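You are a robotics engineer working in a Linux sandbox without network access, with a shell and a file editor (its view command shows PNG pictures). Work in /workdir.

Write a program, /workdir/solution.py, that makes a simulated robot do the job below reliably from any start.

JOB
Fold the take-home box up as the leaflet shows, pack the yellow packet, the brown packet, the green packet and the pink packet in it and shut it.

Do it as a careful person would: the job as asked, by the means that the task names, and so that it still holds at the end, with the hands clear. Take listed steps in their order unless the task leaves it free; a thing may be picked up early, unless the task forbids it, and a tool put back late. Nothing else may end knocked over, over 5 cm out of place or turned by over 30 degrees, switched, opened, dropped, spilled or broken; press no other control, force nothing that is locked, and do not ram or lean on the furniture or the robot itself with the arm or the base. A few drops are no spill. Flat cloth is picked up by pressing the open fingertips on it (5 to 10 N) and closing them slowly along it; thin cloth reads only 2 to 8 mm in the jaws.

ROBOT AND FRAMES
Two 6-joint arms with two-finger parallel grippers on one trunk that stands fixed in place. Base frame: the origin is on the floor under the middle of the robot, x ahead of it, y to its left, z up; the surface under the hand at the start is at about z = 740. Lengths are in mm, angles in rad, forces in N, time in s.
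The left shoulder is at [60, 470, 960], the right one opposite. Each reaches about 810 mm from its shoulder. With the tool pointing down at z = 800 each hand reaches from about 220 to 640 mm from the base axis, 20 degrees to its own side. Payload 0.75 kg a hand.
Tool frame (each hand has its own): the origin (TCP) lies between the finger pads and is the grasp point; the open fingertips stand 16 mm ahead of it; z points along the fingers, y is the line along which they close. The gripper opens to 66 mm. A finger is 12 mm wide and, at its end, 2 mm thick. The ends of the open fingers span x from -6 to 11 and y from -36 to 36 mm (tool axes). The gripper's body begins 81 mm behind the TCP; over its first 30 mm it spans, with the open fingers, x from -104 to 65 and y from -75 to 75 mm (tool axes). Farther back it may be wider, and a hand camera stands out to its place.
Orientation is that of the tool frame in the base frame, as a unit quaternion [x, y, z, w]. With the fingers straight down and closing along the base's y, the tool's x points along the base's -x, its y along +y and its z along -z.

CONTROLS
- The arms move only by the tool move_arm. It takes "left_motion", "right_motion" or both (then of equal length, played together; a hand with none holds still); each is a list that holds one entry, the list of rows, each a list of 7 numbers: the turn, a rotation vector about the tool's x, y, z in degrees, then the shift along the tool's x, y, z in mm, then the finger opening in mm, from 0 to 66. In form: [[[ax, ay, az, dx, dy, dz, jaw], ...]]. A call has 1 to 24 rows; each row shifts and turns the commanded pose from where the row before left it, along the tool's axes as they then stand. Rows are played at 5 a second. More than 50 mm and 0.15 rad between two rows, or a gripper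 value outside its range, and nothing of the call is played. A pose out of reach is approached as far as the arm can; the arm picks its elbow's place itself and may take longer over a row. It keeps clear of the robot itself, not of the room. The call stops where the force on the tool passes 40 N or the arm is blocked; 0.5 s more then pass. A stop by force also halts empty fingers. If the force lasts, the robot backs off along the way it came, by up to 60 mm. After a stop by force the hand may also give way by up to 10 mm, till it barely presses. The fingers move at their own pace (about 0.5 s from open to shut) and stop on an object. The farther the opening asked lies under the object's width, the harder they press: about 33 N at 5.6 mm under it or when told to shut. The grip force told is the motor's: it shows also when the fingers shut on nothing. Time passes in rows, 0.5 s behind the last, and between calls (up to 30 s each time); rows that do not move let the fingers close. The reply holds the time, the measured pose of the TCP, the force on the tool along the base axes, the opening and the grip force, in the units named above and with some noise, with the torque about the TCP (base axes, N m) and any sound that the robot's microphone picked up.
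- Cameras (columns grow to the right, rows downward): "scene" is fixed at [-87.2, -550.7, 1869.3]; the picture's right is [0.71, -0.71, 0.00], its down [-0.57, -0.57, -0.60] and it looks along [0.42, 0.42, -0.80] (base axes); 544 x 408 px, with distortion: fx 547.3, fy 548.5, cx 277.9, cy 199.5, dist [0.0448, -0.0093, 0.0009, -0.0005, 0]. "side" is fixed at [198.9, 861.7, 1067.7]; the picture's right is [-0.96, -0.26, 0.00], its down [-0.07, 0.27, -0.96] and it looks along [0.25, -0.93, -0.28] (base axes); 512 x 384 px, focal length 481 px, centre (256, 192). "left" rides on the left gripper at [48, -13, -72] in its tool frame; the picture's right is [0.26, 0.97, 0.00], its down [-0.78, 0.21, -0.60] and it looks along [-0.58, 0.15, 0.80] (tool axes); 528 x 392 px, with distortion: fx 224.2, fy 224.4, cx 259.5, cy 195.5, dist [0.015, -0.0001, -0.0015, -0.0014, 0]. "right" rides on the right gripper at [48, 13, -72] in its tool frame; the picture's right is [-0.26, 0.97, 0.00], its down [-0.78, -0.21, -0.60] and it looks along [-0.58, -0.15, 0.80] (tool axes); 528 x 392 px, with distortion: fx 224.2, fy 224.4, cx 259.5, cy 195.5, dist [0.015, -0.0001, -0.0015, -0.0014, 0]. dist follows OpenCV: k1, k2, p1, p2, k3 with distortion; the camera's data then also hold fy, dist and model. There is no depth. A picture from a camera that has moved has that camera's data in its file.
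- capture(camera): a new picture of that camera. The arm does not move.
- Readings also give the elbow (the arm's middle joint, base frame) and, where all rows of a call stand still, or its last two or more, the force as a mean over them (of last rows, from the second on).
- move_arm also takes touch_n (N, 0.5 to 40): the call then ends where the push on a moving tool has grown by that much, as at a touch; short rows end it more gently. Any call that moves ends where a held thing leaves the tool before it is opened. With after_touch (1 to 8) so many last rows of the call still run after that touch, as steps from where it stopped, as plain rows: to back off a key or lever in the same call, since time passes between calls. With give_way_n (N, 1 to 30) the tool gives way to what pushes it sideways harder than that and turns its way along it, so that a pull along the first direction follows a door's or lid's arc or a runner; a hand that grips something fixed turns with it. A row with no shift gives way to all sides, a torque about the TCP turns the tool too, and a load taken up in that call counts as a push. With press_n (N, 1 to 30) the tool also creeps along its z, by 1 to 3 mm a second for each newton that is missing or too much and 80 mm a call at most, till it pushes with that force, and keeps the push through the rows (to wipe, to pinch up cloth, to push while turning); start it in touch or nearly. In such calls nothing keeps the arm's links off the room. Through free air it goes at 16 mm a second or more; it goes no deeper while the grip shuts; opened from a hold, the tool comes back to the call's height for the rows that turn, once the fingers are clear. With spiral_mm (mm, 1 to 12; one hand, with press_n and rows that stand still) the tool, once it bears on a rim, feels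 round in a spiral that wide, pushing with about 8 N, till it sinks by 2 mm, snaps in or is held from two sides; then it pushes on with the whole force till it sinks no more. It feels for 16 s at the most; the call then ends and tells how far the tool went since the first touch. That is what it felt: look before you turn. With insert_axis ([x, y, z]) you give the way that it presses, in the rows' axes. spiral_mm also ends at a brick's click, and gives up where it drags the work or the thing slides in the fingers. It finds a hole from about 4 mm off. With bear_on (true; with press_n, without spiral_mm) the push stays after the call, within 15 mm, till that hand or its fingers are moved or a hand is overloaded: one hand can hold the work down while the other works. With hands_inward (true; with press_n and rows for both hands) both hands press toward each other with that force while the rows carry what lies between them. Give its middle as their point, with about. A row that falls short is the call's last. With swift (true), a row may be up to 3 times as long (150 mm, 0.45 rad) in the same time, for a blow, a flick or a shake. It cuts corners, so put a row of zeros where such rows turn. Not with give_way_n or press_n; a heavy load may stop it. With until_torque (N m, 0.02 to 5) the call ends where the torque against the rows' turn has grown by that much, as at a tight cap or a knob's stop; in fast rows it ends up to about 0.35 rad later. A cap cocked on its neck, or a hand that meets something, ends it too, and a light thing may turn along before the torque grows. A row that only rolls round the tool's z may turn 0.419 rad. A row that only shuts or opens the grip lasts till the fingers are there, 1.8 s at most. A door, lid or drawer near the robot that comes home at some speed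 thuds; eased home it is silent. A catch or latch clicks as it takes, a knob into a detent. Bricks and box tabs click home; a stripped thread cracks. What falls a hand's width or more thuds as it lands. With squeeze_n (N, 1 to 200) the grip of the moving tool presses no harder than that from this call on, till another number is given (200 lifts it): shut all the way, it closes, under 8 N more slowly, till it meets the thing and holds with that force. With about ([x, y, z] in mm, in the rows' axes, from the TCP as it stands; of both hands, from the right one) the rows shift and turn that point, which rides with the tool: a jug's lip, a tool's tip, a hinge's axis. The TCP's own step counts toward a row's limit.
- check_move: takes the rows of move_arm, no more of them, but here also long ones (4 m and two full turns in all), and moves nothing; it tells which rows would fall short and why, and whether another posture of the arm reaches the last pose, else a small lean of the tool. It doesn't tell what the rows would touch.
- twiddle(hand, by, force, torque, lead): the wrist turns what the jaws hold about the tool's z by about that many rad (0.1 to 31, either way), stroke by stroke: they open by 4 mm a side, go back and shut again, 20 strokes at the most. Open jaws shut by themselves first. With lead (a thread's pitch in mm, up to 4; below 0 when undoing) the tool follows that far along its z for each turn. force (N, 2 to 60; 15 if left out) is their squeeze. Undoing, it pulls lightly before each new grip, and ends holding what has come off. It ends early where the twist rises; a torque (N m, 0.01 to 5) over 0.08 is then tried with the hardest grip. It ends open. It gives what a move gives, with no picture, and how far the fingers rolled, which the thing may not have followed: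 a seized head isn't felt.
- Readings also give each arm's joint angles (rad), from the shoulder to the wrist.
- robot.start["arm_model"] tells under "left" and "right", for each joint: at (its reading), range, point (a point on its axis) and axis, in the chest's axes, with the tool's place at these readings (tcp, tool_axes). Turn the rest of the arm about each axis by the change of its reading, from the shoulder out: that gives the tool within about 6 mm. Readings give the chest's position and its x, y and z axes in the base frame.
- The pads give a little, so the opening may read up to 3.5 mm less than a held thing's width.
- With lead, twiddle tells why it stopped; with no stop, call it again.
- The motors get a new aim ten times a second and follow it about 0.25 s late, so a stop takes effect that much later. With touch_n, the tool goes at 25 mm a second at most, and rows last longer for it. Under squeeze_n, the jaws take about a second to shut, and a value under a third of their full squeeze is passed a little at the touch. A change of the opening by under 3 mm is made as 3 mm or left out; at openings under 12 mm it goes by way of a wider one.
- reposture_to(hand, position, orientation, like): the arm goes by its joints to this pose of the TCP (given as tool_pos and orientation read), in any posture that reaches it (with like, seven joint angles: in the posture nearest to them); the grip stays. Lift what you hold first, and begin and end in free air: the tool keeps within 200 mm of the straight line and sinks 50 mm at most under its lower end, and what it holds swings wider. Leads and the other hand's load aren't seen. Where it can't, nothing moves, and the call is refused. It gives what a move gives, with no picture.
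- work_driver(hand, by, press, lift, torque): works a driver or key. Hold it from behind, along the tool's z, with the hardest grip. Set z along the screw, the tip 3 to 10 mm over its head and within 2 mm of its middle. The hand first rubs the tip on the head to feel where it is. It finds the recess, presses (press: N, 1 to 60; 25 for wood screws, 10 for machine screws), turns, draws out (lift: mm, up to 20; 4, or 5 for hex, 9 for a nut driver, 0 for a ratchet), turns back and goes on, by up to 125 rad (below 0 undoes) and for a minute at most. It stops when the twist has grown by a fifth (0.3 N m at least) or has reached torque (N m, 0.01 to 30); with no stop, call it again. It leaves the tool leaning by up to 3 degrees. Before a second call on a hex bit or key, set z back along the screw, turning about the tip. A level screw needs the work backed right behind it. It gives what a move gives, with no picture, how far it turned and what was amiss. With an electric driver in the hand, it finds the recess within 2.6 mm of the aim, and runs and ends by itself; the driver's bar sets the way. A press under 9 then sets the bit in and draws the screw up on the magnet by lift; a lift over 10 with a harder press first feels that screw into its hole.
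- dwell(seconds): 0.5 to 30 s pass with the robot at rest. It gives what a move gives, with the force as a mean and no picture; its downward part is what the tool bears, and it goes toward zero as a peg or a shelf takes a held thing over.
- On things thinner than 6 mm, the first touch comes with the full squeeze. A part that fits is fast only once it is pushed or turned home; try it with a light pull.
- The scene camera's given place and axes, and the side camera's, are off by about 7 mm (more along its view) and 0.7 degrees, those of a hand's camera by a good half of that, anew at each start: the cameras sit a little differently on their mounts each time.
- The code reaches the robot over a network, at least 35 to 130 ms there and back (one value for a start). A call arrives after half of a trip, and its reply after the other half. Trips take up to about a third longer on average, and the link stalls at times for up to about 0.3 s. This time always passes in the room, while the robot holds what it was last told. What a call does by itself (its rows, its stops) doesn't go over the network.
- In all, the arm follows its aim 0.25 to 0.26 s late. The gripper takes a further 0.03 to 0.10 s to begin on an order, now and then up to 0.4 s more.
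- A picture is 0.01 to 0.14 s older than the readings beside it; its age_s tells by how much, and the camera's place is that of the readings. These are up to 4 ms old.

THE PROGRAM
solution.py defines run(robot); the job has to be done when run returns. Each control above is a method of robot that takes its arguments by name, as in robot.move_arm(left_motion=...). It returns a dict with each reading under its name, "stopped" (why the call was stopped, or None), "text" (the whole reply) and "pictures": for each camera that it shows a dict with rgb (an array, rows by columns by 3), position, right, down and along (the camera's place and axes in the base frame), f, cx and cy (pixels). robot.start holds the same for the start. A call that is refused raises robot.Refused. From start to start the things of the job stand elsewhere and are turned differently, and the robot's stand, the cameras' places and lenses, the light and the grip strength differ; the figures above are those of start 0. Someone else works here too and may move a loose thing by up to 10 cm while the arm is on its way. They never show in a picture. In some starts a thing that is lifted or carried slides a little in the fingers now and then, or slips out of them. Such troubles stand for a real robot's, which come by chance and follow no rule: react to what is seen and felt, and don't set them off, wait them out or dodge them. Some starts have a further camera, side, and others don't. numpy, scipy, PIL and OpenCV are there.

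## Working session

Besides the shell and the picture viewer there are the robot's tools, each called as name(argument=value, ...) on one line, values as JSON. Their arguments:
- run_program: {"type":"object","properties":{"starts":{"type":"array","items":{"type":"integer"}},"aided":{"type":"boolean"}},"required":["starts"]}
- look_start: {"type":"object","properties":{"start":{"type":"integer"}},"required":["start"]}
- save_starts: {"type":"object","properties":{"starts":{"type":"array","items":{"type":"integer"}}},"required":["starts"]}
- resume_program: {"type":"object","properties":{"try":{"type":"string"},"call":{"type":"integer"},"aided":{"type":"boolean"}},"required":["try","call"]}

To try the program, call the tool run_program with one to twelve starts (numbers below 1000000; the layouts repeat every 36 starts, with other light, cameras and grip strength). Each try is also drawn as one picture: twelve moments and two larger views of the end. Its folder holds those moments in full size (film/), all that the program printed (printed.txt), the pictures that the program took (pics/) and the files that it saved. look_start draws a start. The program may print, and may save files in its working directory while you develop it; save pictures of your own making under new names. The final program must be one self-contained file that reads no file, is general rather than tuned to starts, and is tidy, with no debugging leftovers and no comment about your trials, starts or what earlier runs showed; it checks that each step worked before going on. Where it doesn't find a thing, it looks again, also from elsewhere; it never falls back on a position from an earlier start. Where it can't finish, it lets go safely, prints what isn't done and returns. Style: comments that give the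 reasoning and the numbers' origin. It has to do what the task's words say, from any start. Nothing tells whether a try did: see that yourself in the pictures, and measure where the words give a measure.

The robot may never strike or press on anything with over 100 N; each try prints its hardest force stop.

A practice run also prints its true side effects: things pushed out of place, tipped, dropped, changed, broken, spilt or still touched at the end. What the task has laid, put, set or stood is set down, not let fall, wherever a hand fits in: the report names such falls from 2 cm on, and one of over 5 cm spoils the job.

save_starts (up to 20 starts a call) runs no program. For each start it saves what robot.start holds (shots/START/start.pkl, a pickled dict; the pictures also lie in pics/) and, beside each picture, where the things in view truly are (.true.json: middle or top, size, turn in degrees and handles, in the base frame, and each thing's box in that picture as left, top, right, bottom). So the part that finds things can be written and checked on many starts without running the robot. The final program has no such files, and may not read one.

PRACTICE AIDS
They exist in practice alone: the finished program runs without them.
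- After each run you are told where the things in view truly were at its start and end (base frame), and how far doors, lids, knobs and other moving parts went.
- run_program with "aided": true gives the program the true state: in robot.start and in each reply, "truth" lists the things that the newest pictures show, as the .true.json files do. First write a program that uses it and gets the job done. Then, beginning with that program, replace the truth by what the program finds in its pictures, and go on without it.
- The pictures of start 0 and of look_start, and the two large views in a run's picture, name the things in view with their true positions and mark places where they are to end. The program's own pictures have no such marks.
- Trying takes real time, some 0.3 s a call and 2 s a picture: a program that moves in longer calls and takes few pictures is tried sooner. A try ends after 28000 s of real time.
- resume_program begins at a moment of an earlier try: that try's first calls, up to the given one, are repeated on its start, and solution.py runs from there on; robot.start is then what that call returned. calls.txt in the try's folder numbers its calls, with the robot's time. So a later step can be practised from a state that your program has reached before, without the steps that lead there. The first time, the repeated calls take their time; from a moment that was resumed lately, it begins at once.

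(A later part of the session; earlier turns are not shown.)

```bash
cd /workdir && cat src/9c_lid.py
```

```text
# ----------------------------------------------------------------------- the lid and the packing

BACK = PANELS['back wall'].crease
WALL, LID = PANELS['back wall'].length, PANELS['lid'].length
RIM = WALL + CARD                     # the height of the shut box
PACKING_U = (57, 19, -19, -57)        # four 30 mm packets side by side, with room for the fingertips
OVER_LID = 35, 140, 400               # a view of the open lid's face, 50 mm clear of it at its highest


def lid_front(swing):
    """With back wall and lid swung by this much in all (the wall goes first): the middle of the
    lid's front crease, the way along the lid to it, and the way that it moves."""
    along, ahead = arc(V, UP, swing)
    return BACK + arc(V, UP, min(swing, 90))[0] * WALL + along * LID, along, ahead


def behind_lid(swing, lap=35):
    """The left hand's shut fingers behind the lid, reaching `lap` mm past its front crease."""
    (front, _, ahead), axes = lid_front(swing), leaning(42, 90)
    along, normal = arc(V, UP, max(62, swing))
    tip = front - ahead * MID - along * lap - normal * TIP_HALF * abs(axes[:, 0] @ normal)
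    return Aim(tip, axes, 0, ahead * (1.4 if swing < 90 else 2))


def astride(gape, flap, lean, force=0.0):
    """The right hand over the lid's front crease, one finger on the lid and one on the flap."""
    front, _, down = lid_front(180 - gape)
    along, inward = arc(V, UP, 180 - gape + flap)
    low, closing = front + along * 22 - inward * MID, arc(V, UP, lean)[0]
    jaw = (front - down * MID - low) @ down / (closing @ down)
    return Aim(low + closing * jaw / 2, across(lean), jaw, inward * force + down * 1.5)


class Packer(Folder):
    def __init__(self, robot):
        super().__init__(robot)
        self.counted = False        # whether the tray has been looked into since a packet was moved
        self.shut = False           # None after an attempt, until it has been looked at

    def swing(self):
        return self.box['back wall'] + self.box['lid']

    def raise_lid(self):
        """Lift lid and back wall by the flap until a finger fits behind, then push them upright."""
        left, right = self.left, self.right
        self.rise(left, 110)
        if self.hold(right, 0, 0, leaning(35, -90), 14):
            self.watch(left, 30, 240, 240)
        swing, flap = self.swing(), self.box['flap']
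        self.expect('back wall', 19 if swing < 12 else 40, 0, 52)
        self.expect('lid', 1 if swing < 12 else 5, -8, 30)
        self.expect('flap', flap, 30, 100)
        if swing < 12:
            def at(angle):
                along, ahead = arc(V, UP, angle)
                lean = min(angle + flap - 88, 8)    # more would be out of the wrist's reach
                return Aim(BACK + along * (WALL + LID) + arc(V, UP, 90 + lean)[0] * 20, across(lean),
                           push=ahead * 1.3 * (angle > swing))

            start = at(swing)
            self.fly({left: start._replace(tip=start.tip - start.axes[:, 2] * 60, jaw=44)})
            self.go(left, start, step=20, learn=True)
            self.grip(left, 0)
            self.go(left, *[at(angle) for angle in np.linspace(swing, 62, 12)[1:]])
            self.wait(1.5)
            self.go(left, *[at(angle) for angle in (51, 40, 30)], still=0)
            self.grip(left, 40)
            self.go(left, at(30).tip - at(30).axes[:, 2] * 45, still=0)
        else:
            self.get_behind_lid(swing)
            self.go(left, *[behind_lid(angle) for angle in np.arange(swing + 2, 111, 6)], behind_lid(110))
            self.wait(2)
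            self.go(left, *[behind_lid(angle)._replace(push=NONE) for angle in (95, 80, 70, 60, 50, 42)], still=0)
            self.go(left, behind_lid(42).tip + V * 60, behind_lid(42).tip + V * 75 + UP * 110, still=0)
        self.watch(left, *OVER_LID)

    def get_behind_lid(self, swing):
        aim = behind_lid(swing)._replace(push=NONE)
        self.fly({self.left: aim._replace(tip=vec(0, aim.tip[1] + 75, max(aim.tip[2] + 70, self.tip(self.left)[2] - 40)))})
        self.go(self.left, aim.tip + V * 55 + UP * 5, aim.tip + V * 10 - UP * 6, step=30, learn=True)

    def slot(self, colour):
        return vec(*self.box.world(vec(PACKING_U[COLOURS.index(colour)], 5, 0))[:2], self.box.pose[2] + 90)

    def pack(self, colour):
        """Lay a packet in its slot."""
        self.counted = False
        if colour not in self.packets:
            self.seek_packet(colour)
        slot = self.slot(colour)

        def choose(pose):
            obstacles = self.obstacles(colour)
            for grasp, take in ways_to_take(self.right, pose, obstacles, plain=True):
                put = way_to_put(self.right, grasp, take, slot, obstacles, CARD)
                if put:
                    return grasp, take, put
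            return None

        put = self.pick(colour, choose)
        if not put:         # too far off or too awkward to go straight in
            self.park([colour], [rectangle(self.box, -125, 125, -115, 300)], lambda pose: True)
            return
        inside = Aim(self.box.local(put.tip), self.box.axes.T @ put.axes)
        for _ in range(3):  # the box may be moved while the packet is on its way
            self.bring(put)
            self.look()
            put, before = self.to_room(inside, put), put
            if norm(put.tip - before.tip) + 60 * norm(put.axes - before.axes) < 10:
                break
        self.set_down(put)

    def inside(self, pose):
        return (abs(self.box.local(packet_points(pose))[:, :2]) < [97, 100]).all()

    def in_tray(self, expected=()):
        """The poses of the packets in the tray, seen from high enough for all of it to show
        between the fingers; and from other places too, while one that is expected is missing."""
        seen = {}
        self.hover(self.left, *OVER_LID)
        for lean, v, distance in ((25, 15, 300), (8, 0, 340), (40, 25, 300)):
            self.watch(self.right, lean, v, distance)
            views = [view for view in self.views if view.camera == 'right']
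            for colour in COLOURS:
                pose, share = find_packet(colour, views, self.box.pose, self.box)
                if share > 0.4 and self.inside(pose):
                    seen.setdefault(colour, pose)
            if all(colour in seen for colour in expected):
                break
        return seen

    def count_packed(self):
        """A packet that has fallen across the slots of later ones has to be laid anew."""
        seen = self.in_tray([c for c in COLOURS if c not in self.packets or self.inside(self.packets[c])])
        wanted = [self.slot(colour) for colour in COLOURS if colour not in seen]
        self.packed = [colour for colour, pose in seen.items()
                       if not wanted or Plan([packet_points(pose)]).room(wanted, 45).min() > -12]
        self.packets = {colour: pose for colour, pose in {**self.packets, **seen}.items()
                        if colour not in self.packed}
        self.counted = True

    def shut_lid(self):
        """The left hand swings the lid over; the right one tucks the flap in behind the front
        wall and presses the lid home. One hand always keeps the light box from sliding away."""
        left, right = self.left, self.right
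        swing, flap = self.swing(), self.box['flap']
        grip = vec(91.5, -40, 35)
        self.rise(right, 95)
        self.fly({right: Aim(grip + UP * 60, leaning(42, -90), 24)})
        self.go(right, grip, step=20, learn=True)
        self.grip(right, 0)
        if right.width < 0.5:
            raise Trouble("the far side isn't between the fingers")
        self.go(right, Aim(grip, push=-UP * 10))
        right.holding, held_at = True, right.pose()[0]
        self.shut = None
        self.expect('back wall', 88, 30, 100)
        self.expect('lid', 92, 0, 105)
        self.get_behind_lid(swing)
        # Towards the end the fingers slide back on the lid, to leave its front to the other hand.
        self.go(left, *[behind_lid(angle, np.interp(angle, [120, 125, 144], [35, 48, 78]))
                        for angle in np.r_[np.arange(swing + 8, 121, 10), 125, 131, 138, 144] if angle > swing])
        right.holding = False
        self.box.pose[:2] += (right.pose()[0] - held_at)[:2]      # the hands now hide the box
        self.go(right, Aim(grip, jaw=14))
        self.go(right, grip + vec(0, -20, 22), grip + vec(0, -105, 55), still=0)
        self.go(left, behind_lid(150, 84), behind_lid(155, 88))
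        start = astride(24, flap, 12)
        self.fly({right: start._replace(tip=start.tip - start.axes[:, 2] * 50 - V * 20, push=NONE)})
        self.go(right, start.tip - start.axes[:, 2] * 15, learn=True)
        self.go(right, start, astride(20, flap, 15), step=8)
        # The left fingertips go down behind the back wall as a stop.
        self.go(left, self.box.local(left.aim.tip) + vec(0, 20, 25), Aim(vec(0, 110, 80), leaning(14, 90), 40), still=0)
        self.go(left, vec(0, 99, 12), step=20, learn=True)
        self.go(left, vec(0, 95, 1), Aim(vec(0, 95, 0), push=-UP * 20), step=5)
        left.holding = True
        self.play({right: self.path(right, *[astride(20 - 3 * t, flap + (100 - flap) * t, 15 + 18 * t, 7.5 * t)
                                            for t in np.arange(1, 7) / 6]),
                   left: self.braced(left, -V * 6, 6)}, still=2)
        for gape in (15, 13, 11, 9):
            self.go(right, astride(gape, 100, 35, 7.5))
        # The flap would spring out again if the lid rose at all. So the hand rolls off the flap
        # about the finger that is on the lid, and that finger presses the lid home.
        end = astride(9, 100, 35)
        v, z = (end.tip + finger(end.axes, V, end.jaw))[1:]

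        def on_lid(height, lean, force):
            return Aim(vec(0, v, height) - finger(across(lean), V, end.jaw), across(lean), end.jaw, -UP * force)

        self.play({right: self.path(right, *[on_lid(z - (35 - lean) / 6, lean, 2) for lean in (30, 25, 19, 13, 7, 1)]),
                   left: self.braced(left, NONE, 3)}, still=0)
        self.go(right, on_lid(RIM, -10, 2), on_lid(RIM - 5, -10, 7), step=6)     # till the flap is on the base
        self.wait(3)        # for the creases to set
        self.rise(right, 100)

    def inspect_lid(self):
        """A shut lid's edges lie on the tray's, which show in any case. So it is the packets
        that tell whether it is open."""
        self.expect('back wall', 88, 80, 95)
        self.expect('lid', 92, 65, 100)
        if len(self.in_tray()) > 1:
            self.expect('back wall', 53, 30, 75)
            self.expect('lid', 50, 0, 70)
            self.expect('flap', 50, 15, 80)
            self.stand_by(self.right)
            self.watch(self.left, *OVER_LID, 'lid')
        self.shut = self.swing() > 175


# ------------------------------------------------------------------------------------- the job

class Job(Packer):
    def __init__(self, robot):
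        super().__init__(robot)
        self.tries = Counter()
        self.finely_calibrated = False

    def lies_at(self, goal, flap, slack=1):
        """Whether the box is near enough to a place and a near flap, if still flat, fit to prise."""
        snags = self.box[flap] < 10 and self.snags(self.box.pose, flap)
        return (abs(self.box.pose - goal) < vec(9, 14, 5) * slack).all() and not snags

    def next_step(self):
        """The first thing that the latest look shows to be undone: its name and how to do it."""
        box = self.box
        if self.table is None:
            return 'find the things', self.survey
        if not box.locked:
            first = box['near side'] < 45
            goal = self.fitting(SIDE_PLACE, 'near side') if first else TRAY_PLACE
            fetched = [halfway(box.pose, goal)] * bool(box.pose[1] > FETCH_BEYOND)
            shapes = work_space(box.pose, *fetched, goal, TRAY_PLACE)

            # Once the folding has begun, only a real upset is set right.
            def in_the_way(pose):
                return Plan(shapes).room(pose)[0] < -15 * self.finely_calibrated

            movers = sorted((c for c in self.packets if in_the_way(self.packets[c])), key=lambda c: self.packets[c][1])
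            if movers:
                return f'move the {movers[0]} packet aside', lambda: self.park(movers, shapes, in_the_way)
            begun = box['near side' if first else 'far side'] > 10
            if not self.lies_at(goal, 'near side', 1 + begun):
                return f'slide the {"blank" if first else "box"} into reach', lambda: self.drag(goal)
            if not self.finely_calibrated:
                return 'calibrate the arms', self.get_set
            if box['front wall'] < 5:
                for name in ('near side', 'far side'):
                    if not FLAPS[name].low <= box[name] <= FLAPS[name].high and box[name.replace('side', 'back ear')] < 60:
                        return f'fold the {name} up', lambda: self.raise_flap(name)
                for name in ('far back ear', 'near back ear', 'far front ear', 'near front ear'):
                    if box[name] < 76:
                        return f'fold the {name} in', lambda: self.fold_ear(name)
            return 'fold the front wall', self.fold_front
        if self.swing() < 5:
            for name in ('far wing', 'near wing', 'flap'):
                if not FLAPS[name].low <= box[name] <= FLAPS[name].high:
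                    goal = self.fitting(LID_PLACE, 'near wing')
                    if not self.lies_at(goal, 'near wing'):
                        return 'slide the tray into reach', lambda: self.shift(goal)
                    return f'fold the {name} up', lambda: self.raise_flap(name)
        if self.swing() < 32:
            return 'raise the lid', self.raise_lid
        if self.shut is False and not self.lies_at(LID_PLACE, 'near wing', 3):
            return 'slide the tray back into reach', lambda: self.shift(LID_PLACE)
        if not self.counted:
            return 'look into the tray', self.count_packed
        for colour in COLOURS:
            if colour not in self.packed:
                return f'pack the {colour} packet', lambda: self.pack(colour)
        if self.shut is None:
            return 'see whether the lid is shut', self.inspect_lid
        if not self.shut:
            return 'shut the lid', self.shut_lid
        return None

    def get_set(self):
        self.fine_calibration()
        self.finely_calibrated = True

    def withdraw(self):
        """Let go of everything, putting a packet back first, and take the hands out of the way."""
        for _ in range(3):
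            try:
                if self.has_packet():
                    self.bring(self.taken)
                    self.set_down(self.taken)
                self.carrying = None
                # A hand that pins the box goes last, so that the other one doesn't drag it along.
                worker, holder = sorted((self.left, self.right), key=lambda arm: arm.holding)
                if holder.holding:
                    self.play({holder: [holder.aim._replace(push=-UP * 10)]})
                for arm in (worker, holder):
                    arm.holding = False
                    slack = arm.aim._replace(push=NONE, jaw=max(arm.jaw, arm.width + 10 * (arm.width > 1)))
                    self.play({arm: [slack]}, still=2, squeeze_n=200)
                    if arm.aim.tip[2] < TABLE + 200:
                        self.play({arm: arm.line(slack, slack._replace(tip=slack.tip - slack.axes[:, 2] * 50), 25)})
                        self.rise(arm, 110)
                self.stand_by(self.left, self.right)
                return
            except Trouble as trouble:
                print('While withdrawing:', trouble)

    def work(self):
        while step := self.next_step():
            name, action = step
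            self.tries[name] += 1
            if self.tries[name] > 8 + 12 * (action == self.count_packed):
                raise GiveUp(f'could not {name}')
            try:
                action()
            except Trouble as trouble:
                print(f'Trouble when trying to {name}: {trouble}')
                self.withdraw()
                if self.table:
                    self.look()


def run(robot):
    job = Job(robot)
    try:
        job.work()
        print('The box is folded, packed and shut.')
    except (GiveUp, Trouble, robot.Refused) as reason:
        print(f'Not done: {reason}.')
    job.withdraw()
```

```bash
cd /workdir && cat src/3_arm.py src/7_rig.py
```

```text
# ------------------------------------------------------------------------------------ the arms
# The robot's readings are some mm and degrees off, and its joints are soft and stick. So each
# arm has a model that is calibrated from pictures, and its commands are led on by what the
# joints will lag. A wanted push is made by commanding as far beyond as the joints give under it.

JOINTS = [0, 1, 3, 4, 5, 6]         # the third of the seven readings belongs to no real joint
OPEN = 66.0
TIP = vec(3.5, 0, 16)               # middle of the fingertips in the tool frame, found by touch
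TIP_HALF = 5.0                      # half the width of a fingertip
STIFFNESS = vec(145, 300, 296, 54, 90, 10)      # N m / rad, from pressing on the table
# Calibration: offsets of the six joints, shift and turn of the camera on its mount, shift and
# turn of the arm's foot. The spreads follow the errors that the robot's description gives.
ARM_SPREAD = np.repeat([0.02, 0.05, 3.0, 0.007, 2.0, 0.003], 3)

# Where the fingertips are to be, how the tool is turned, the opening and the push on the work.
Aim = namedtuple('Aim', 'tip axes jaw push', defaults=(None, None, NONE))


class Arm:
    def __init__(self, name, start):
        model, chest = start['arm_model'][name], vec(*start['chest position'])
        self.name = name
        self.zero = np.array(model['at'])[JOINTS]
        self.axis = np.array([unit(model['axis'][j]) for j in JOINTS])
        self.pivot = np.array(model['point'])[JOINTS] + chest
        self.limits = np.array(model['range'])[JOINTS] + [0.03, -0.03]
        self.limits[2, 0] = 0.45    # a straighter elbow gains no reach, and may bend the wrong way
        self.home = model['tcp'] + chest, squared(model['tool_axes'])
        self.calibration = np.zeros(18)
        self.lag = np.zeros(6)      # learnt on top of the friction model
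        self.jaw = OPEN
        self.holding = False        # keeps the senses, so that friction doesn't eat the push
        self.adrift = False         # the robot has cut the command short, by an unknown amount
        self.read(start)
        self.halt()

    def read(self, reply):
        def get(key):
            return reply[f'{self.name}_{key}']
        self.joints = np.array(get('joint angles'))[JOINTS]
        self.told = vec(*get('tool_pos')), Rotation.from_quat(get('orientation')).as_matrix()
        self.width = get('grip_width')
        self.adrift |= f'{self.name} hand out of reach' in reply.get('text', '')

    def halt(self):
        """At the start and after a stop, the robot's command is where the arm stands."""
        self.command, self.adrift = self.told, False
        self.lifting = False        # takes the shoulder's friction as spent downwards
        if not self.holding or norm(self.pose()[0] - self.aim.tip) > 10:
            self.wanted = self.joints
            self.aim = Aim(*self.pose(), self.jaw)
            self.sense = np.zeros(6)        # the way in which each joint last moved
            self.holding = False

    def chain(self, joints):
        """The TCP and tool axes as the robot reckons them, with the joints' axes and pivots."""
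        turned, shift, axes, pivots = np.eye(3), NONE, [], []
        for axis, pivot, angle in zip(self.axis, self.pivot, joints - self.zero):
            axes.append(turned @ axis)
            pivots.append(turned @ pivot + shift)
            turned = turned @ rot(axis * angle)
            shift = pivots[-1] - turned @ pivot
        return turned @ self.home[0] + shift, turned @ self.home[1], np.array(axes), np.array(pivots)

    def pose(self, joints=None, calibration=None):
        """Where the fingertips truly are and how the tool is turned."""
        c = self.calibration if calibration is None else calibration
        tcp, axes = self.chain((self.joints if joints is None else joints) + c[:6])[:2]
        foot = rot(c[15:])
        return foot @ (tcp + axes @ TIP - self.pivot[0]) + self.pivot[0] + c[12:15], foot @ axes

    def solve(self, aim, joints):
        """The joint angles for an aim, near the given ones, and by how many mm they miss it."""
        c = self.calibration
        foot = rot(c[15:])
        axes = foot.T @ aim.axes
        tcp = foot.T @ (aim.tip - self.pivot[0] - c[12:15]) + self.pivot[0] - axes @ TIP
        for _ in range(30):
            here, turned, spin, pivots = self.chain(joints + c[:6])
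            error = np.r_[tcp - here, 200 * logrot(axes @ turned.T)]    # 200 mm: the hand's length
            if norm(error) < 0.03:
                break
            slope = np.vstack([np.cross(spin, here - pivots).T, 200 * spin.T])
            damping = np.eye(6) * (4 + 0.05 * error @ error)
            step = np.linalg.solve(slope.T @ slope + damping, slope.T @ error)
            # At full stretch the other joints must do without the shoulder or the elbow.
            slope[:, 1] *= joints[1] < self.limits[1, 1] or step[1] < 0
            slope[:, 2] *= joints[2] > self.limits[2, 0] or step[2] > 0
            step = np.linalg.solve(slope.T @ slope + damping, slope.T @ error)
            joints, before = np.clip(joints + step, *self.limits.T), joints
            if norm(joints - before) < 2e-5:
                break
        return joints, norm(error)

    def posture(self, aim):
        """As solve, but from afar: elbow up, forearm unrolled and wrist bent down."""
        swing = np.radians(heading(aim.tip - self.pivot[0]) - heading(self.home[0] - self.pivot[0]))
        seed = vec(self.zero[0] + self.axis[0, 2] * swing, 0.7, 1.3, 0, 0.9, 0)
        axes = self.chain(seed)[1]
        seed[5] = np.radians(heading(axes.T @ aim.axes[:, 0])) * np.sign(self.axis[5] @ self.home[1][:, 2])
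        return self.solve(aim, np.clip(seed, *self.limits.T))

    def line(self, start, end, step):
        """Aims along the straight way, at most `step` mm and 0.11 rad apart."""
        spin = logrot(start.axes.T @ end.axes)
        count = int(max(norm(end.tip - start.tip) / step, norm(spin) / 0.11)) + 1
        return [Aim(start.tip + (end.tip - start.tip) * t, start.axes @ rot(spin * t),
                    start.jaw + (end.jaw - start.jaw) * t, start.push + (end.push - start.push) * t)
                for t in np.arange(1, count + 1) / count]

    def swing(self, end):
        """Aims along the straight way, with the tool turned as the joints take it most simply."""
        start, first, last = self.aim, self.wanted, self.posture(end)[0]
        turned = [self.chain(first + (last - first) * t)[1] for t in np.linspace(0, 1, 9)]
        spin = 8 * max(norm(logrot(a.T @ b)) for a, b in zip(turned, turned[1:]))
        count = int(max(norm(end.tip - start.tip) / 44, spin / 0.135, max(abs(last - first)) / 0.16)) + 1
        # Stopped short, a stretched arm rings for a second, by degrees that no reading shows.
        way = np.cumsum(np.convolve(np.ones(count), [1, 2, 2, 1]))
        return [Aim(start.tip + (end.tip - start.tip) * t, self.pose(first + (last - first) * t)[1],
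                    start.jaw + (end.jaw - start.jaw) * t) for t in way[:-1] / way[-1]] + [end]

    def friction(self, joints):
        """The middle and half the width of the band in which each joint sticks (rad), measured by
        moving it to and fro. The shoulder's band grows with the weight that it holds out."""
        tcp, _, _, pivots = self.chain(joints)
        out = [norm((point - pivots[0])[:2]) / 1000 for point in (pivots[2], pivots[4], tcp)]
        load = 0.8 * out[0] + out[1] + 0.4 * out[2]
        return (vec(0, 14.7 - 27.5 * load, -4, 0, 3.4, 0) / 1000 + self.lag,
                vec(2.9, 7.8 + 14.5 * load, 6.4, 4.7, 3.5, 3.5) / 1000)

    def give(self, joints, push):
        tcp, axes, spin, pivots = self.chain(joints)
        return np.cross(spin, tcp + axes @ TIP - pivots) @ push / 1000 / STIFFNESS

    def rows(self, path):
        """For each aim of the path, the rows of move_arm that lead to it."""
        rows, joints = [], self.joints
        last = joints + self.give(joints, self.aim.push)
        for aim in path:
            joints = self.solve(aim, joints)[0]
            loaded = joints + self.give(joints, aim.push)
            if not self.holding:
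                change = loaded - last
                self.sense = np.where(abs(change) > 1e-5, np.clip(change / 0.001, -1, 1), self.sense)
            if self.lifting:
                self.sense[1] = 1
            middle, half = self.friction(loaded)
            (tcp, axes), last = self.command, loaded
            self.command = self.chain(loaded + middle + half * self.sense)[:2]
            shift, spin = self.command[0] - tcp, logrot(axes.T @ self.command[1])
            count = int(max(norm(shift) / 49, norm(spin) / 0.147)) + 1      # a row's limits
            rows.append([[*np.degrees(spin / count), *(shift / count @ axes @ rot(spin * k / count)),
                          np.clip(aim.jaw, 0, OPEN)] for k in range(count)])
            self.aim, self.jaw, self.wanted = aim, aim.jaw, joints
        return rows

    def learn(self):
        """After a move in free air, what the joints still lack is lag that the model missed;
        unless the command was cut short, which then shows by where they are."""
        if self.adrift:
            middle, half = self.friction(self.joints)
            self.command, self.adrift = self.chain(self.joints + middle + half * self.sense)[:2], False
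        else:
            self.lag += 0.8 * np.clip(self.wanted - self.joints, -0.02, 0.02) * (abs(self.sense) > 0.99)


def leaning(lean, towards):
    """Tool axes: fingers down, the hand leant over to a heading, camera on top, jaws level."""
    return turn(UP, towards) @ turn(V, lean) @ np.diag([-1.0, 1, -1])


def across(lean, outward=10):
    """Tool axes: jaws closing along v and the fingers pointing that far to +v and to +u."""
    return turn(U, lean) @ turn(V, -outward) @ np.diag([-1.0, 1, -1])


def finger(axes, side, jaw, corner=False):
    """From the middle of the fingertips to the one on the given side, or to its lower corner."""
    low = -TIP_HALF * np.sign(axes[2, 0]) * (corner and abs(axes[2, 0]) > 0.03)
    return axes @ vec(low, np.sign(axes[:, 1] @ side) * jaw / 2, 0)


# ------------------------------------------------------------------------ moving and looking

ROOM = Place(0, 0, 0)
CAMERA = vec(44.5, 0, -88)          # a hand's camera, from the middle of the fingertips
FREE_SIGHT = unit([-0.28, 0, 1])    # the middle of the part of its picture that the fingers leave


def viewing(axes, x, y, distance):
    """The aim from which a hand's camera sees a point of the table clear of its open fingers."""
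    return Aim(vec(x, y, 0) - axes @ (FREE_SIGHT * distance + CAMERA), axes, OPEN)


class Rig:
    """Both arms and the cameras. Aims are in the box's frame unless another one is given."""

    def __init__(self, robot):
        self.robot = robot
        self.left, self.right = Arm('left', robot.start), Arm('right', robot.start)
        self.cameras = Cameras({'left': self.left, 'right': self.right})
        self.box = None
        self.views = []
        self.clicks = 0
        self.holds = {}
        self.doubts = {}

    def note(self, reply):
        self.left.read(reply)
        self.right.read(reply)
        self.clicks += sum(line.count('click') for line in reply['text'].splitlines() if 'heard' in line)

    def send(self, rows, **options):
        reply = self.robot.move_arm(**options, **{f'{arm.name}_motion': [np.array(own, float).tolist()]
                                                  for arm, own in rows.items()})
        self.note(reply)
        if reply['stopped']:
            self.left.halt()
            self.right.halt()
            raise Trouble(reply['stopped'])

    def play(self, paths, still=1, learn=False, **options):
        """Lead each arm along its path of aims (in the room), both in step."""
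        groups = {arm: arm.rows(path) for arm, path in paths.items()}
        rows = {arm: [] for arm in paths}
        for k in range(max(map(len, groups.values())) + still):
            due = {arm: group[k] if k < len(group) else [] for arm, group in groups.items()}
            for arm, new in due.items():
                rows[arm] += new
                pause = [0] * 6 + rows[arm][-1][6:]
                rows[arm] += [pause] * (max(1, *map(len, due.values())) - len(new))
        for first in range(0, len(rows[arm]), 24):
            self.send({arm: own[first:first + 24] for arm, own in rows.items()}, **options)
        if learn:
            for arm in paths:
                arm.learn()

    def grip(self, arm, jaw, still=2, **options):
        """Open or shut the jaws, and leave the arm's command as it is."""
        arm.jaw = min(jaw, OPEN)
        arm.aim = arm.aim._replace(jaw=arm.jaw)
        self.send({arm: [[0] * 6 + [arm.jaw]] * (1 + still)}, **options)

    def to_room(self, aim, last, frame=None):
        """An aim in the room's terms; what it leaves open stays as in the last one."""
        frame = frame or self.box
        return Aim(frame.world(aim.tip), last.axes if aim.axes is None else frame.axes @ aim.axes,
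                   last.jaw if aim.jaw is None else aim.jaw, frame.axes @ aim.push)

    def path(self, arm, *aims, step=40.0, frame=None):
        path = [arm.aim]
        for aim in aims:
            aim = aim if isinstance(aim, Aim) else Aim(aim)
            path += arm.line(path[-1], self.to_room(aim, path[-1], frame), step)
        return path[1:]

    def go(self, arm, *aims, step=40.0, frame=None, **options):
        """Move in straight lines through aims or mere points, by at most `step` mm a row."""
        self.play({arm: self.path(arm, *aims, step=step, frame=frame)}, **options)

    def fly(self, aims, frame=None):
        """Bring hands to their aims through free air, turning them as suits the joints."""
        self.play({arm: arm.swing(self.to_room(aim, arm.aim, frame)) for arm, aim in aims.items()},
                  learn=True)

    def slide(self, arm, *aims, step=40.0, **options):
        """As go, with the fingers sliding on what they hold. The robot takes that for a slip and
        stops both arms, so both are told their aims again."""
        paths = {arm: self.path(arm, *aims, step=step)}
        for _ in range(3):
            try:
                return self.play(paths, **options)
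            except Trouble as trouble:
                if 'left the tool' not in str(trouble):
                    raise
                paths = {each: paths.get(each, [each.aim])[-1:] for each in (self.left, self.right)}

    def wait(self, seconds):
        self.note(self.robot.dwell(seconds=seconds))

    def tip(self, arm):
        return self.box.local(arm.pose()[0])

    def raised(self, arm, height):
        """The path straight up to a height above the table, without any push."""
        here = arm.aim._replace(push=NONE)
        top = here._replace(tip=vec(*here.tip[:2], max(here.tip[2], TABLE + height)))
        return [here] + arm.line(here, top, 30)

    def rise(self, arm, height):
        arm.holding = False
        self.holds.pop(arm.name, None)
        if arm.aim.tip[2] < TABLE + height - 1:
            self.play({arm: self.raised(arm, height)}, still=0)

    def hold(self, arm, u, v, axes, force, jaw=0.0):
        """Pin the card to the table with the fingertips' lower corner. True if the hold is new."""
        spot = vec(u, v, CARD) - finger(axes, V, 0, corner=True)
        if arm.holding and self.holds.get(arm.name) == (u, v) and norm(self.tip(arm) - spot) < 12:
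            self.press(arm, force)
            return False
        self.rise(arm, 25 if norm(self.tip(arm) - spot) < 60 else 90)
        self.fly({arm: Aim(spot + UP * np.clip(self.tip(arm)[2], 25, 90), axes, jaw)})
        self.go(arm, spot + UP * 12, step=25, learn=True)
        self.go(arm, spot, Aim(spot, push=-UP * force), step=6)
        arm.holding = True
        self.holds[arm.name] = u, v
        return True

    def press(self, arm, force):
        if abs(arm.aim.push[2] + force) > 1:
            self.play({arm: [arm.aim._replace(push=-UP * force)]})

    def braced(self, arm, sideways, steps=1):
        """A path on which a hand that holds the box leans against the other hand's push."""
        end = vec(*(self.box.axes @ sideways)[:2], arm.aim.push[2])
        return [arm.aim._replace(push=arm.aim.push + (end - arm.aim.push) * (k + 1) / steps)
                for k in range(steps)]

    def capture(self, *cameras):
        pictures = [self.robot.capture(camera=camera)['pictures'][camera] for camera in cameras]
        return [self.cameras.view(*each) for each in zip(cameras, pictures)]

    def expect(self, name, angle, low, high):
        """Note that a crease is being moved: where it should end, and where it may."""
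        self.box[name] = angle
        self.doubts[name] = low, high

    def look(self):
        """Update the box from new pictures."""
        self.views = self.capture(*(arm.name for arm in (self.left, self.right) if not arm.holding), 'scene')
        fits = []
        # If the box isn't near its last place, it has been moved: search for it in each view.
        for searched in [None] + self.views:
            box, views = copy.deepcopy(self.box), [copy.copy(view) for view in self.views]
            if searched:
                search_place(box, searched, 117, 24)
            quality, doubts = track(box, views, self.doubts)
            fits.append((quality - 0.05 * bool(searched), doubts, box))
            if quality > 0.55:
                break
        self.quality, doubts, box = max(fits, key=lambda fit: fit[0])
        if self.quality < 0.33:
            raise Trouble("the box doesn't show clearly")
        moved = norm((box.pose - self.box.pose) * [1, 1, 2])
        self.box, self.doubts = box, doubts
        if moved > 20 and (self.left.holding or self.right.holding):
            raise Trouble('the box is not where it was to be held')
```

```bash
cd /workdir && cat ed.py && cat dev/hook.py && python3 lg.py 076_start117 | grep -v PACKET | head -30 && grep -n "self.right\b" src/9b_fold.py | head -5; sed -n 1,60p src/6_things.py
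```

```text
def sub(f, a, b, n=1):
    s=open('/workdir/src/'+f).read(); assert s.count(a)>=1, (f,a); assert n!=1 or s.count(a)==1, (f,a,s.count(a)); open('/workdir/src/'+f,'w').write(s.replace(a,b))
def between(f, a, b, new):
    s=open('/workdir/src/'+f).read(); assert s.count(a)==1, (f,a,s.count(a)); i=s.index(a); j=s.index(b,i) if b else len(s); open('/workdir/src/'+f,'w').write(s[:i]+new+s[j:])


# ================================================================== DEV HOOK (never shipped)
import pickle, glob, time, os, traceback
from scipy.spatial import cKDTree
np.set_printoptions(suppress=True, linewidth=220, precision=1)
exec(open('/workdir/dev/geo.py').read())
CFG = dict(OVERRIDE=False, STOP=None, RUN=None, MOVES=True)
exec(CFGTEXT)
TRUE = {'left side':'near side','right side':'far side','left front ear':'near front ear','right front ear':'far front ear','left back ear':'near back ear','right back ear':'far back ear','front wall':'front wall','wall top':'wall top','inner wall':'inner wall','back wall':'back wall','lid':'lid','left lid wing':'near wing','right lid wing':'far wing','lid flap':'flap'}
def short(n): return ''.join(w[0] for w in n.split()) + ('g' if 'wing' in n else 'l' if n == 'flap' else '')
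_LOG = open('log.txt', 'w')
def log(*a): print(*a, file=_LOG, flush=True)
def fmt(v, d=0): return '[' + ' '.join(f'{x:.{d}f}' for x in np.ravel(v)) + ']'
class Spy:
    def __init__(s, robot):
        s.r = robot; s.n = 0; s.start = robot.start; s.Refused = robot.Refused; s.t = robot.start.get('clock', 0)
        s.parts = {}; s.fresh = {}; s.packets = []; s.job = None; s.last = None; s.tbox = None
    def take(s, r):
        s.t = r.get('clock', s.t); s.last = r
        for x in r.get('truth') or []:
            n = x['name'].replace('take-home box', '').strip()
            if n in TRUE: s.parts[TRUE[n]] = x; s.fresh[TRUE[n]] = s.n
            if n == '': s.tbox = x
            if n == 'packet':
                s.packets = [p for p in s.packets if p[0] >= s.n - 3 and norm(np.subtract(p[1]['centre'], x['centre'])) > 6] + [(s.n, x)]
        m = [l[:200] for l in r.get('text', '').split('\n') if any(w in l for w in ('sound', 'click', 'thud', 'heard', 'reach', 'stopped in')) and not l.startswith('clock')]
        if m or r.get('stopped'): log('     !!', s.n, r.get('stopped'), m[:2])
        return r
    def truebox(s, age=3):
        if not s.tbox: return None
        P = {k: v for k, v in s.parts.items() if s.fresh[k] >= s.n - age}
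        ys = [heading(np.subtract(P['far ' + k]['pivot'], P['near ' + k]['pivot'])) for k in ('side', 'wing') if 'far ' + k in P and 'near ' + k in P]
        b = Box(*s.tbox['centre'][:2], np.mean(ys) if ys else s.tbox['yaw'])
        for k, v in s.parts.items(): b[k] = v['now']
        if 'lid' in P and 'back wall' not in P:
            x = b.local(np.array(P['lid']['pivot'])); b['back wall'] = heading([x[1] - 86.5, x[2] - 1.5]); P['back wall'] = 0
        b.fresh = list(P); b.tilt = s.tbox['tilt']
        return b
    def line(s, age=0):
        b = s.truebox(age)
        if b is None: return ''
        return 'T%s%s ' % (fmt(b.pose), '/%d' % b.tilt if b.tilt else '') + ' '.join(f'{short(k)}={b[k]:.0f}' for k in NAMES if k in b.fresh and abs(b[k]) >= 1)
    def __getattr__(s, name):
        f = getattr(s.r, name)
        def call(**kw):
            s.n += 1
            r = s.take(f(**kw))
            if name == 'capture': r['pictures'][kw['camera']]['call'] = s.n
            return r
        return call
def held(job):
    P = [p[1] for p in SPY.packets if p[0] == SPY.n]
    if not getattr(job, 'carrying', None) or not P: return ''
    tip, axes = job.right.pose(); t = min(P, key=lambda p: norm(p['centre'] - tip))
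    h = Place(0, 0, heading(axes[:, 1]) - 90).axes
    return 'P%s/%d/%d' % (fmt(h.T @ (t['centre'] - tip)), t['tilt'], wrap(t['yaw'] - heading(axes[:, 1]) - 90, 180))
_note = Rig.note
def note(self, reply):
    _note(self, reply)
    if CFG['MOVES'] and self.box is not None:
        import sys
        f = sys._getframe(1); names = []
        while f and len(names) < 1:
            if f.f_code.co_name not in ('play', 'go', 'fly', 'wait', 'rise', 'note', 'play_', 'send', 'grip', 'slide', 'lead', '<lambda>'): names.append(f'{f.f_code.co_name}:{f.f_lineno}')
            f = f.f_back
        s = self.robot
        log(f'   {s.n:3d} {s.t:4.0f} {names[0]:20s}', *[f"{a.name[0].upper()}{fmt(self.tip(a))}d{fmt(self.box.axes.T @ (a.pose()[0] - a.aim.tip))}F{fmt(self.box.axes.T @ reply[a.name + '_force'])}w{a.width:.0f}" for a in (self.left, self.right) if self.tip(a)[2] < 200], s.line(), held(self))
Rig.note = note
FREE = []
_learn = Arm.learn
def learn(self):
    FREE.append(dict(n=SPY.n, t=SPY.t, arm=self.name, wanted=self.wanted.copy(), joints=self.joints.copy(), sense=self.sense.copy(), lag=self.lag.copy(), friction=self.friction(self.wanted), command=self.command, tip=self.aim.tip, push=self.aim.push, err=self.pose()[0] - self.aim.tip))
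    pickle.dump(FREE, open('free.pkl', 'wb'))
    _learn(self)
Arm.learn = learn
_play = Rig.play
def play_(self, paths, **kw):
    g = (99,)
    for i in range(max(len(p) for p in paths.values())):
        H = [handpts(a, *(paths[a][min(i, len(paths[a]) - 1)][:3] if a in paths else (*a.pose(), a.width))) for a in (self.left, self.right)] if i % 2 == 0 else None
        if H and np.linalg.norm(H[0]['rail'][0] - H[1]['rail'][0]) < 300: g = min(g, gap(*H) + (i,))
    if g[0] < 10: log('     GAP', self.robot.n + 1, g)
    for a, p in paths.items():
        miss = a.solve(p[-1], a.posture(p[-1])[0])[1]
        if miss > 2: log('     MISS', self.robot.n + 1, a.name, round(miss), fmt(p[-1].tip))
    return _play(self, paths, **kw)
Rig.play = play_
_cview = Cameras.view
def cview(self, camera, picture):
    v = _cview(self, camera, picture); v.call = picture.get('call', 0); return v
Cameras.view = cview
def vrec(v): return dict(camera=v.camera, call=v.call, position=v.position, axes=v.axes, white=v.white, told=v.told)
_look = Rig.look
def look_(self, *a, **kw):
    s = self.robot; prior, doubts = copy.deepcopy(self.box), dict(self.doubts); t0 = time.process_time(); err = None
    try: out = _look(self, *a, **kw)
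    except Trouble as e: err = e
    b = s.truebox()
    msg = ' '.join(f'{short(k)}={self.box[k]:.0f}' + (('' if abs(self.box[k] - b[k]) < 2.5 else f'({b[k]:.0f})' + ('*' if abs(self.box[k] - b[k]) > 7 else '')) if b and k in b.fresh else '?' * bool(b)) for k in NAMES if abs(self.box[k]) >= 1 or b and abs(b[k]) >= 2)
    log(f'  LOOK {s.n} q={getattr(self, "quality", 0):.2f} cpu{time.process_time() - t0:.1f}', fmt(self.box.pose, 1), 'err' + fmt(self.box.pose - b.pose, 1) if b else '', msg, err or '')
    pickle.dump(dict(prior=(prior.pose, prior.angles), doubts=doubts, views=[vrec(v) for v in self.views], got=(self.box.pose, self.box.angles), truth=b and (b.pose, b.angles, b.fresh),
                     hands=[(a.pose(), a.width) for a in (self.left, self.right)], packed=list(getattr(self, 'packed', [])), packets=dict(getattr(self, 'packets', {}))), open(f'look_{s.n:03d}.pkl', 'wb'))
    if CFG['OVERRIDE'] and b:
        if err or norm((self.box.pose - b.pose)[:2]) > 12: self.box.pose = b.pose
        for k in b.fresh: self.box[k] = b[k] if abs(b[k]) > 1 else 0
        self.doubts = {}
    elif err: raise err
    else: return out
Rig.look = look_
def plain(x):
    if isinstance(x, (Arm, Cameras, Box, View)): return {'__c': type(x).__name__, **{k: plain(v) for k, v in x.__dict__.items() if k not in ('tone', 'clear', 'arms')}}
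    if isinstance(x, tuple) and hasattr(x, '_fields'): return {'__t': type(x).__name__, 'v': [plain(v) for v in x]}
    if type(x) in (list, tuple): return type(x)(plain(v) for v in x)
    if type(x) is dict: return {k: plain(v) for k, v in x.items()}
    return x
def unplain(x):
    if type(x) is dict and '__c' in x:
        o = object.__new__(globals()[x['__c']]); o.__dict__.update({k: unplain(v) for k, v in x.items() if k != '__c'}); return o
    if type(x) is dict and '__t' in x: return globals()[x['__t']](*[unplain(v) for v in x['v']])
    if type(x) in (list, tuple): return type(x)(unplain(v) for v in x)
    if type(x) is dict: return {k: unplain(v) for k, v in x.items()}
    return x
def save(job):
    s = job.robot
    pickle.dump(dict(job=plain({k: v for k, v in job.__dict__.items() if k not in ('robot', 'views')}), spy={k: v for k, v in s.__dict__.items() if k not in ('r', 'start', 'Refused', 'job', 'last')}, start0=s.start0), open(f'job_{s.n:03d}.pkl', 'wb'))
_next = Job.next_step
def next_(self):
    step = _next(self); s = self.robot
    log(f'STEP call {s.n} t{s.t:.0f}', step and step[0], '|', s.line(3))
    s.steps.append(step and step[0])
    save(self)
    if step and CFG['STOP'] and any(w in step[0] for w in CFG['STOP'].split('|')) and len(s.steps) > s.first: raise SystemExit
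    if step and 'look into' not in step[0] and sum(x == step[0] for x in s.steps[s.first - 1:]) > CFG.get('MAX', 5): print('too many'); raise SystemExit
    return step
Job.next_step = next_
_survey = Bench.survey
def survey_(self):
    _survey(self); s = self.robot; b = s.truebox(9)
    log('  SURVEY', fmt(self.box.pose, 1), b and fmt(self.box.pose - b.pose, 1), 'table', fmt(self.table), 'leaflet', fmt(self.leaflet), {k: fmt(v) for k, v in self.packets.items()}, 'sightings', len(self.cameras.sightings))
Bench.survey = survey_
_fp = find_packet
def find_packet(colour, views, *a, **kw):
    r = _fp(colour, views, *a, **kw); P = [p[1] for p in SPY.packets]
    t = min(P, key=lambda p: norm(np.subtract(p['centre'][:2], r[0][:2]))) if P else None
    pickle.dump(dict(views=[vrec(v) for v in views], a=plain(a), kw=plain(kw), got=r, truth=t), open(f'pk_{SPY.n:03d}_{colour}.pkl', 'wb'))
    log('  PACKET', SPY.n, colour, fmt(r[0]), '%.2f' % r[1], t and 'err%s z%.0f tilt%d' % (fmt([*(r[0][:2] - t['centre'][:2]), wrap(r[0][2] - t['yaw'], 180)]), t['centre'][2] - TABLE, t['tilt']))
    return r
_sd = Bench.let_go
def sd(self):
    log('  SLIP', SPY.n, *[fmt(x, 2) for x in getattr(self, 'slip', ())], self.grasp); _sd(self)
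Bench.let_go = sd
_print = print
def print(*a, **kw):
    if 'file' not in kw: _print('>>', *a, file=_LOG, flush=True)
    _print(*a, **kw)
_Job, _run = Job, run
def run(robot):
    global SPY, Job
    SPY = s = Spy(robot); s.steps = []; s.first = 1
    if CFG['RUN']:
        files = sorted(glob.glob(f"/workdir/runs/{CFG['RUN']}/job_{CFG['CALL']:03d}.pkl"))
        d = pickle.load(open(files[0], 'rb')); s.__dict__.update(d['spy']); s.start = d['start0']; s.first = len(s.steps); s.steps.pop()
        job = _Job(s); job.__dict__.update(unplain(d['job'])); job.cameras.arms = {'left': job.left, 'right': job.right}
        job.tries.clear()
        Job = lambda robot: job
        if CFG.get('PRE'): globals()['job'] = job
    else: s.start0 = {k: v for k, v in robot.start.items() if k not in ('pictures', 'truth')}
    try:
        if CFG.get('PRE'): exec(open('/workdir/dev/' + CFG['PRE'] + '.py').read(), globals())
        _run(s)
    except SystemExit: print('STOPPED by hook')
    except Exception: print(traceback.format_exc())
    print(f'calls {s.n} t{s.t:.0f} steps {len(s.steps)} last: {s.steps[-1]} |', s.line(10**6))
STEP call 0 t0 find the things 
  SURVEY [371.9 59.9 8.9] [-2.1 -4.1 -0.4] table [201 -334] leaflet [643 172 -9] {'yellow': '[308 -149 87]', 'brown': '[565 -12 101]', 'green': '[405 -229 101]', 'pink': '[544 -273 162]'} sightings 9
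STEP call 14 t20 move the green packet aside 
  SLIP 27 Grasp(lean=10, skew=0, tilt=0, offset=0, opening=54)
STEP call 29 t53 move the yellow packet aside 
  SLIP 42 Grasp(lean=10, skew=0, tilt=0, offset=0, opening=54)
STEP call 44 t77 move the brown packet aside 
STEP call 50 t89 slide the blank into reach 
  LOOK 56 q=0.85 [372.0 58.7 9.0] err[-2.0 -5.3 -0.3] 
  LOOK 70 q=0.83 [386.7 2.0 6.9] err[-2.3 -5.0 -0.4] 
STEP call 70 t119 slide the blank into reach 
  LOOK 74 q=0.85 [386.2 1.7 7.0] err[-2.8 -5.3 -0.3] 
  LOOK 90 q=0.85 [396.8 -3.1 3.3] err[-3.2 -5.1 -0.4] 
STEP call 90 t145 calibrate the arms 
STEP call 100 t157 fold the near side up 
  LOOK 106 q=0.89 [395.5 -2.3 3.3] err[-4.5 -3.3 -0.2] 
  LOOK 118 q=0.88 [394.6 -3.5 3.3] err[-4.4 -4.5 -0.5] ns=5(8)
STEP call 118 t188 fold the near side up 
  LOOK 130 q=0.80 [394.8 -4.1 3.3] err[-5.2 -4.1 -0.5] ns=21(28)*
STEP call 130 t208 fold the near side up 
  LOOK 142 q=0.82 [394.5 -4.4 3.3] err[-5.5 -3.4 -0.8] ns=90 nfe=-38(-33) nbe=-38(-33)
STEP call 142 t229 slide the box into reach 
  LOOK 148 q=0.86 [395.3 -5.1 3.3] err[-4.7 -5.1 -0.4] nbe=-31
  LOOK 162 q=0.85 [383.8 0.3 1.3] err[-4.2 -4.7 -0.6] 
STEP call 162 t258 fold the far side up 
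  LOOK 168 q=0.86 [383.8 0.5 1.3] err[-4.2 -4.5 -0.3] 
  LOOK 180 q=0.84 [383.1 0.0 1.5] err[-3.9 -4.0 -0.4] fs=15(18)
STEP call 180 t286 fold the far side up 
  LOOK 193 q=0.84 [382.0 -0.6 1.8] err[-5.0 -3.6 -0.4] fs=91 ffe=-38 fbe=-38
STEP call 193 t308 fold the far back ear in 
139:        left, right, flap, panel = self.left, self.right, FLAPS[name], PANELS[name]
178:        arm, holder = (self.right, self.left) if front else (self.left, self.right)
220:        left, right = self.left, self.right
262:        self.fly({self.right: Aim(point + out * (length + 9) + UP * 60 - offset, axes, OPEN)})
263:        self.go(self.right, point + out * (length + 7) + UP * 4 - offset, step=15, learn=True)


# -------------------------------------------------------------- packets, table and the leaflet

COLOURS = ['yellow', 'brown', 'green', 'pink']      # in the order that the job names them
# A packet is 136 x 30 x 24 mm: a rounded body whose ends are crimped flat.
PACKET = np.array([(a * x, b * y, c * z) for x, y, z in ((50, 15, 6), (50, 9, 12), (68, 15, 1))
                   for a in (-1, 1) for b in (-1, 1) for c in (-1, 1)], float)
PACKET_MIDDLE = 12.0
LEAFLET_HALF, LEAFLET_SLANT = 210.0, vec(np.sin(0.63), 0, np.cos(0.63))     # A3, leaning back


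def kinds(view):
    """What each pixel shows, by its tone. Wood and card lie on the line green = 0.14 warm."""
    warm, green, light = view.tone.transpose(2, 0, 1)
    red = 0.14 * warm - green
    plain = abs(red) < 0.06
    return {'yellow': (warm > 0.75) & (red < -0.04),
            'brown': (red > 0.06) & (red < 0.23) & (light < -0.4) & (warm > 0.12),
            'green': (red < -0.15) & (warm < 0.6),
            'pink': red > 0.25,
            'wood': plain & (warm > 0.18) & (warm < 0.65) & (light > -0.8),
            'paper': plain & (warm < 0.13) & (light > -0.7)}


def packet_votes(view, colour):
    """1 where the packet shows, -1 where it surely isn't, 0 where something may be hiding it."""
    kind = kinds(view)
    others = np.any([kind[c] for c in COLOURS if c != colour], axis=0)
    glare = view.tone[..., LIGHT] > 0.15
    # The flat top may mirror a lamp, so what the packet's colour encloses speaks for it too.
    patches = cv2.morphologyEx(kind[colour].astype(np.uint8), cv2.MORPH_OPEN, np.ones((3, 3)))
    enclosed = np.zeros_like(patches)
    for contour in cv2.findContours(patches, cv2.RETR_EXTERNAL, cv2.CHAIN_APPROX_SIMPLE)[0]:
        cv2.fillConvexPoly(enclosed, cv2.convexHull(contour), 1)
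    rest = np.select([others, enclosed > 0, glare], [-0.3, 0.4, -0.3], -1) * view.clear
    return np.where(kind[colour], 1, rest).astype(np.float32)


class Outline:
    """Sums votes over the outline of a convex thing in a view, to a fraction of a pixel."""

    def __init__(self, view, votes):
        self.view, self.sums = view, np.cumsum(votes, axis=1)

    def __call__(self, points):
        """The sum of the votes and the outline's area."""
        if ((points - self.view.position) @ self.view.axes[:, 2]).min() < 5:
            return 0.0, 1.0
        a = cv2.convexHull(self.view.pixels(points).astype(np.float32))[:, 0]
        b = np.roll(a, -1, axis=0)
        low, high = a[:, 1].min(), a[:, 1].max()
        rows = (low + (np.arange(64) + 0.5) / 64 * (high - low))[:, None]
        crosses = (a[:, 1] < rows) != (b[:, 1] < rows)
        columns = a[:, 0] + (rows - a[:, 1]) * (b - a)[:, 0] / np.where(crosses, (b - a)[:, 1], 1)
        ends = np.array([np.where(crosses, columns, 1e9).min(1), np.where(crosses, columns, -1e9).max(1)])
        at = np.dstack([np.clip(ends - 0.5, 0, self.sums.shape[1] - 1), [rows[:, 0]] * 2])
        left, right = sample(self.sums, at)
        return (right - left).mean() * (high - low), (ends[1] - ends[0]).mean() * (high - low)
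```

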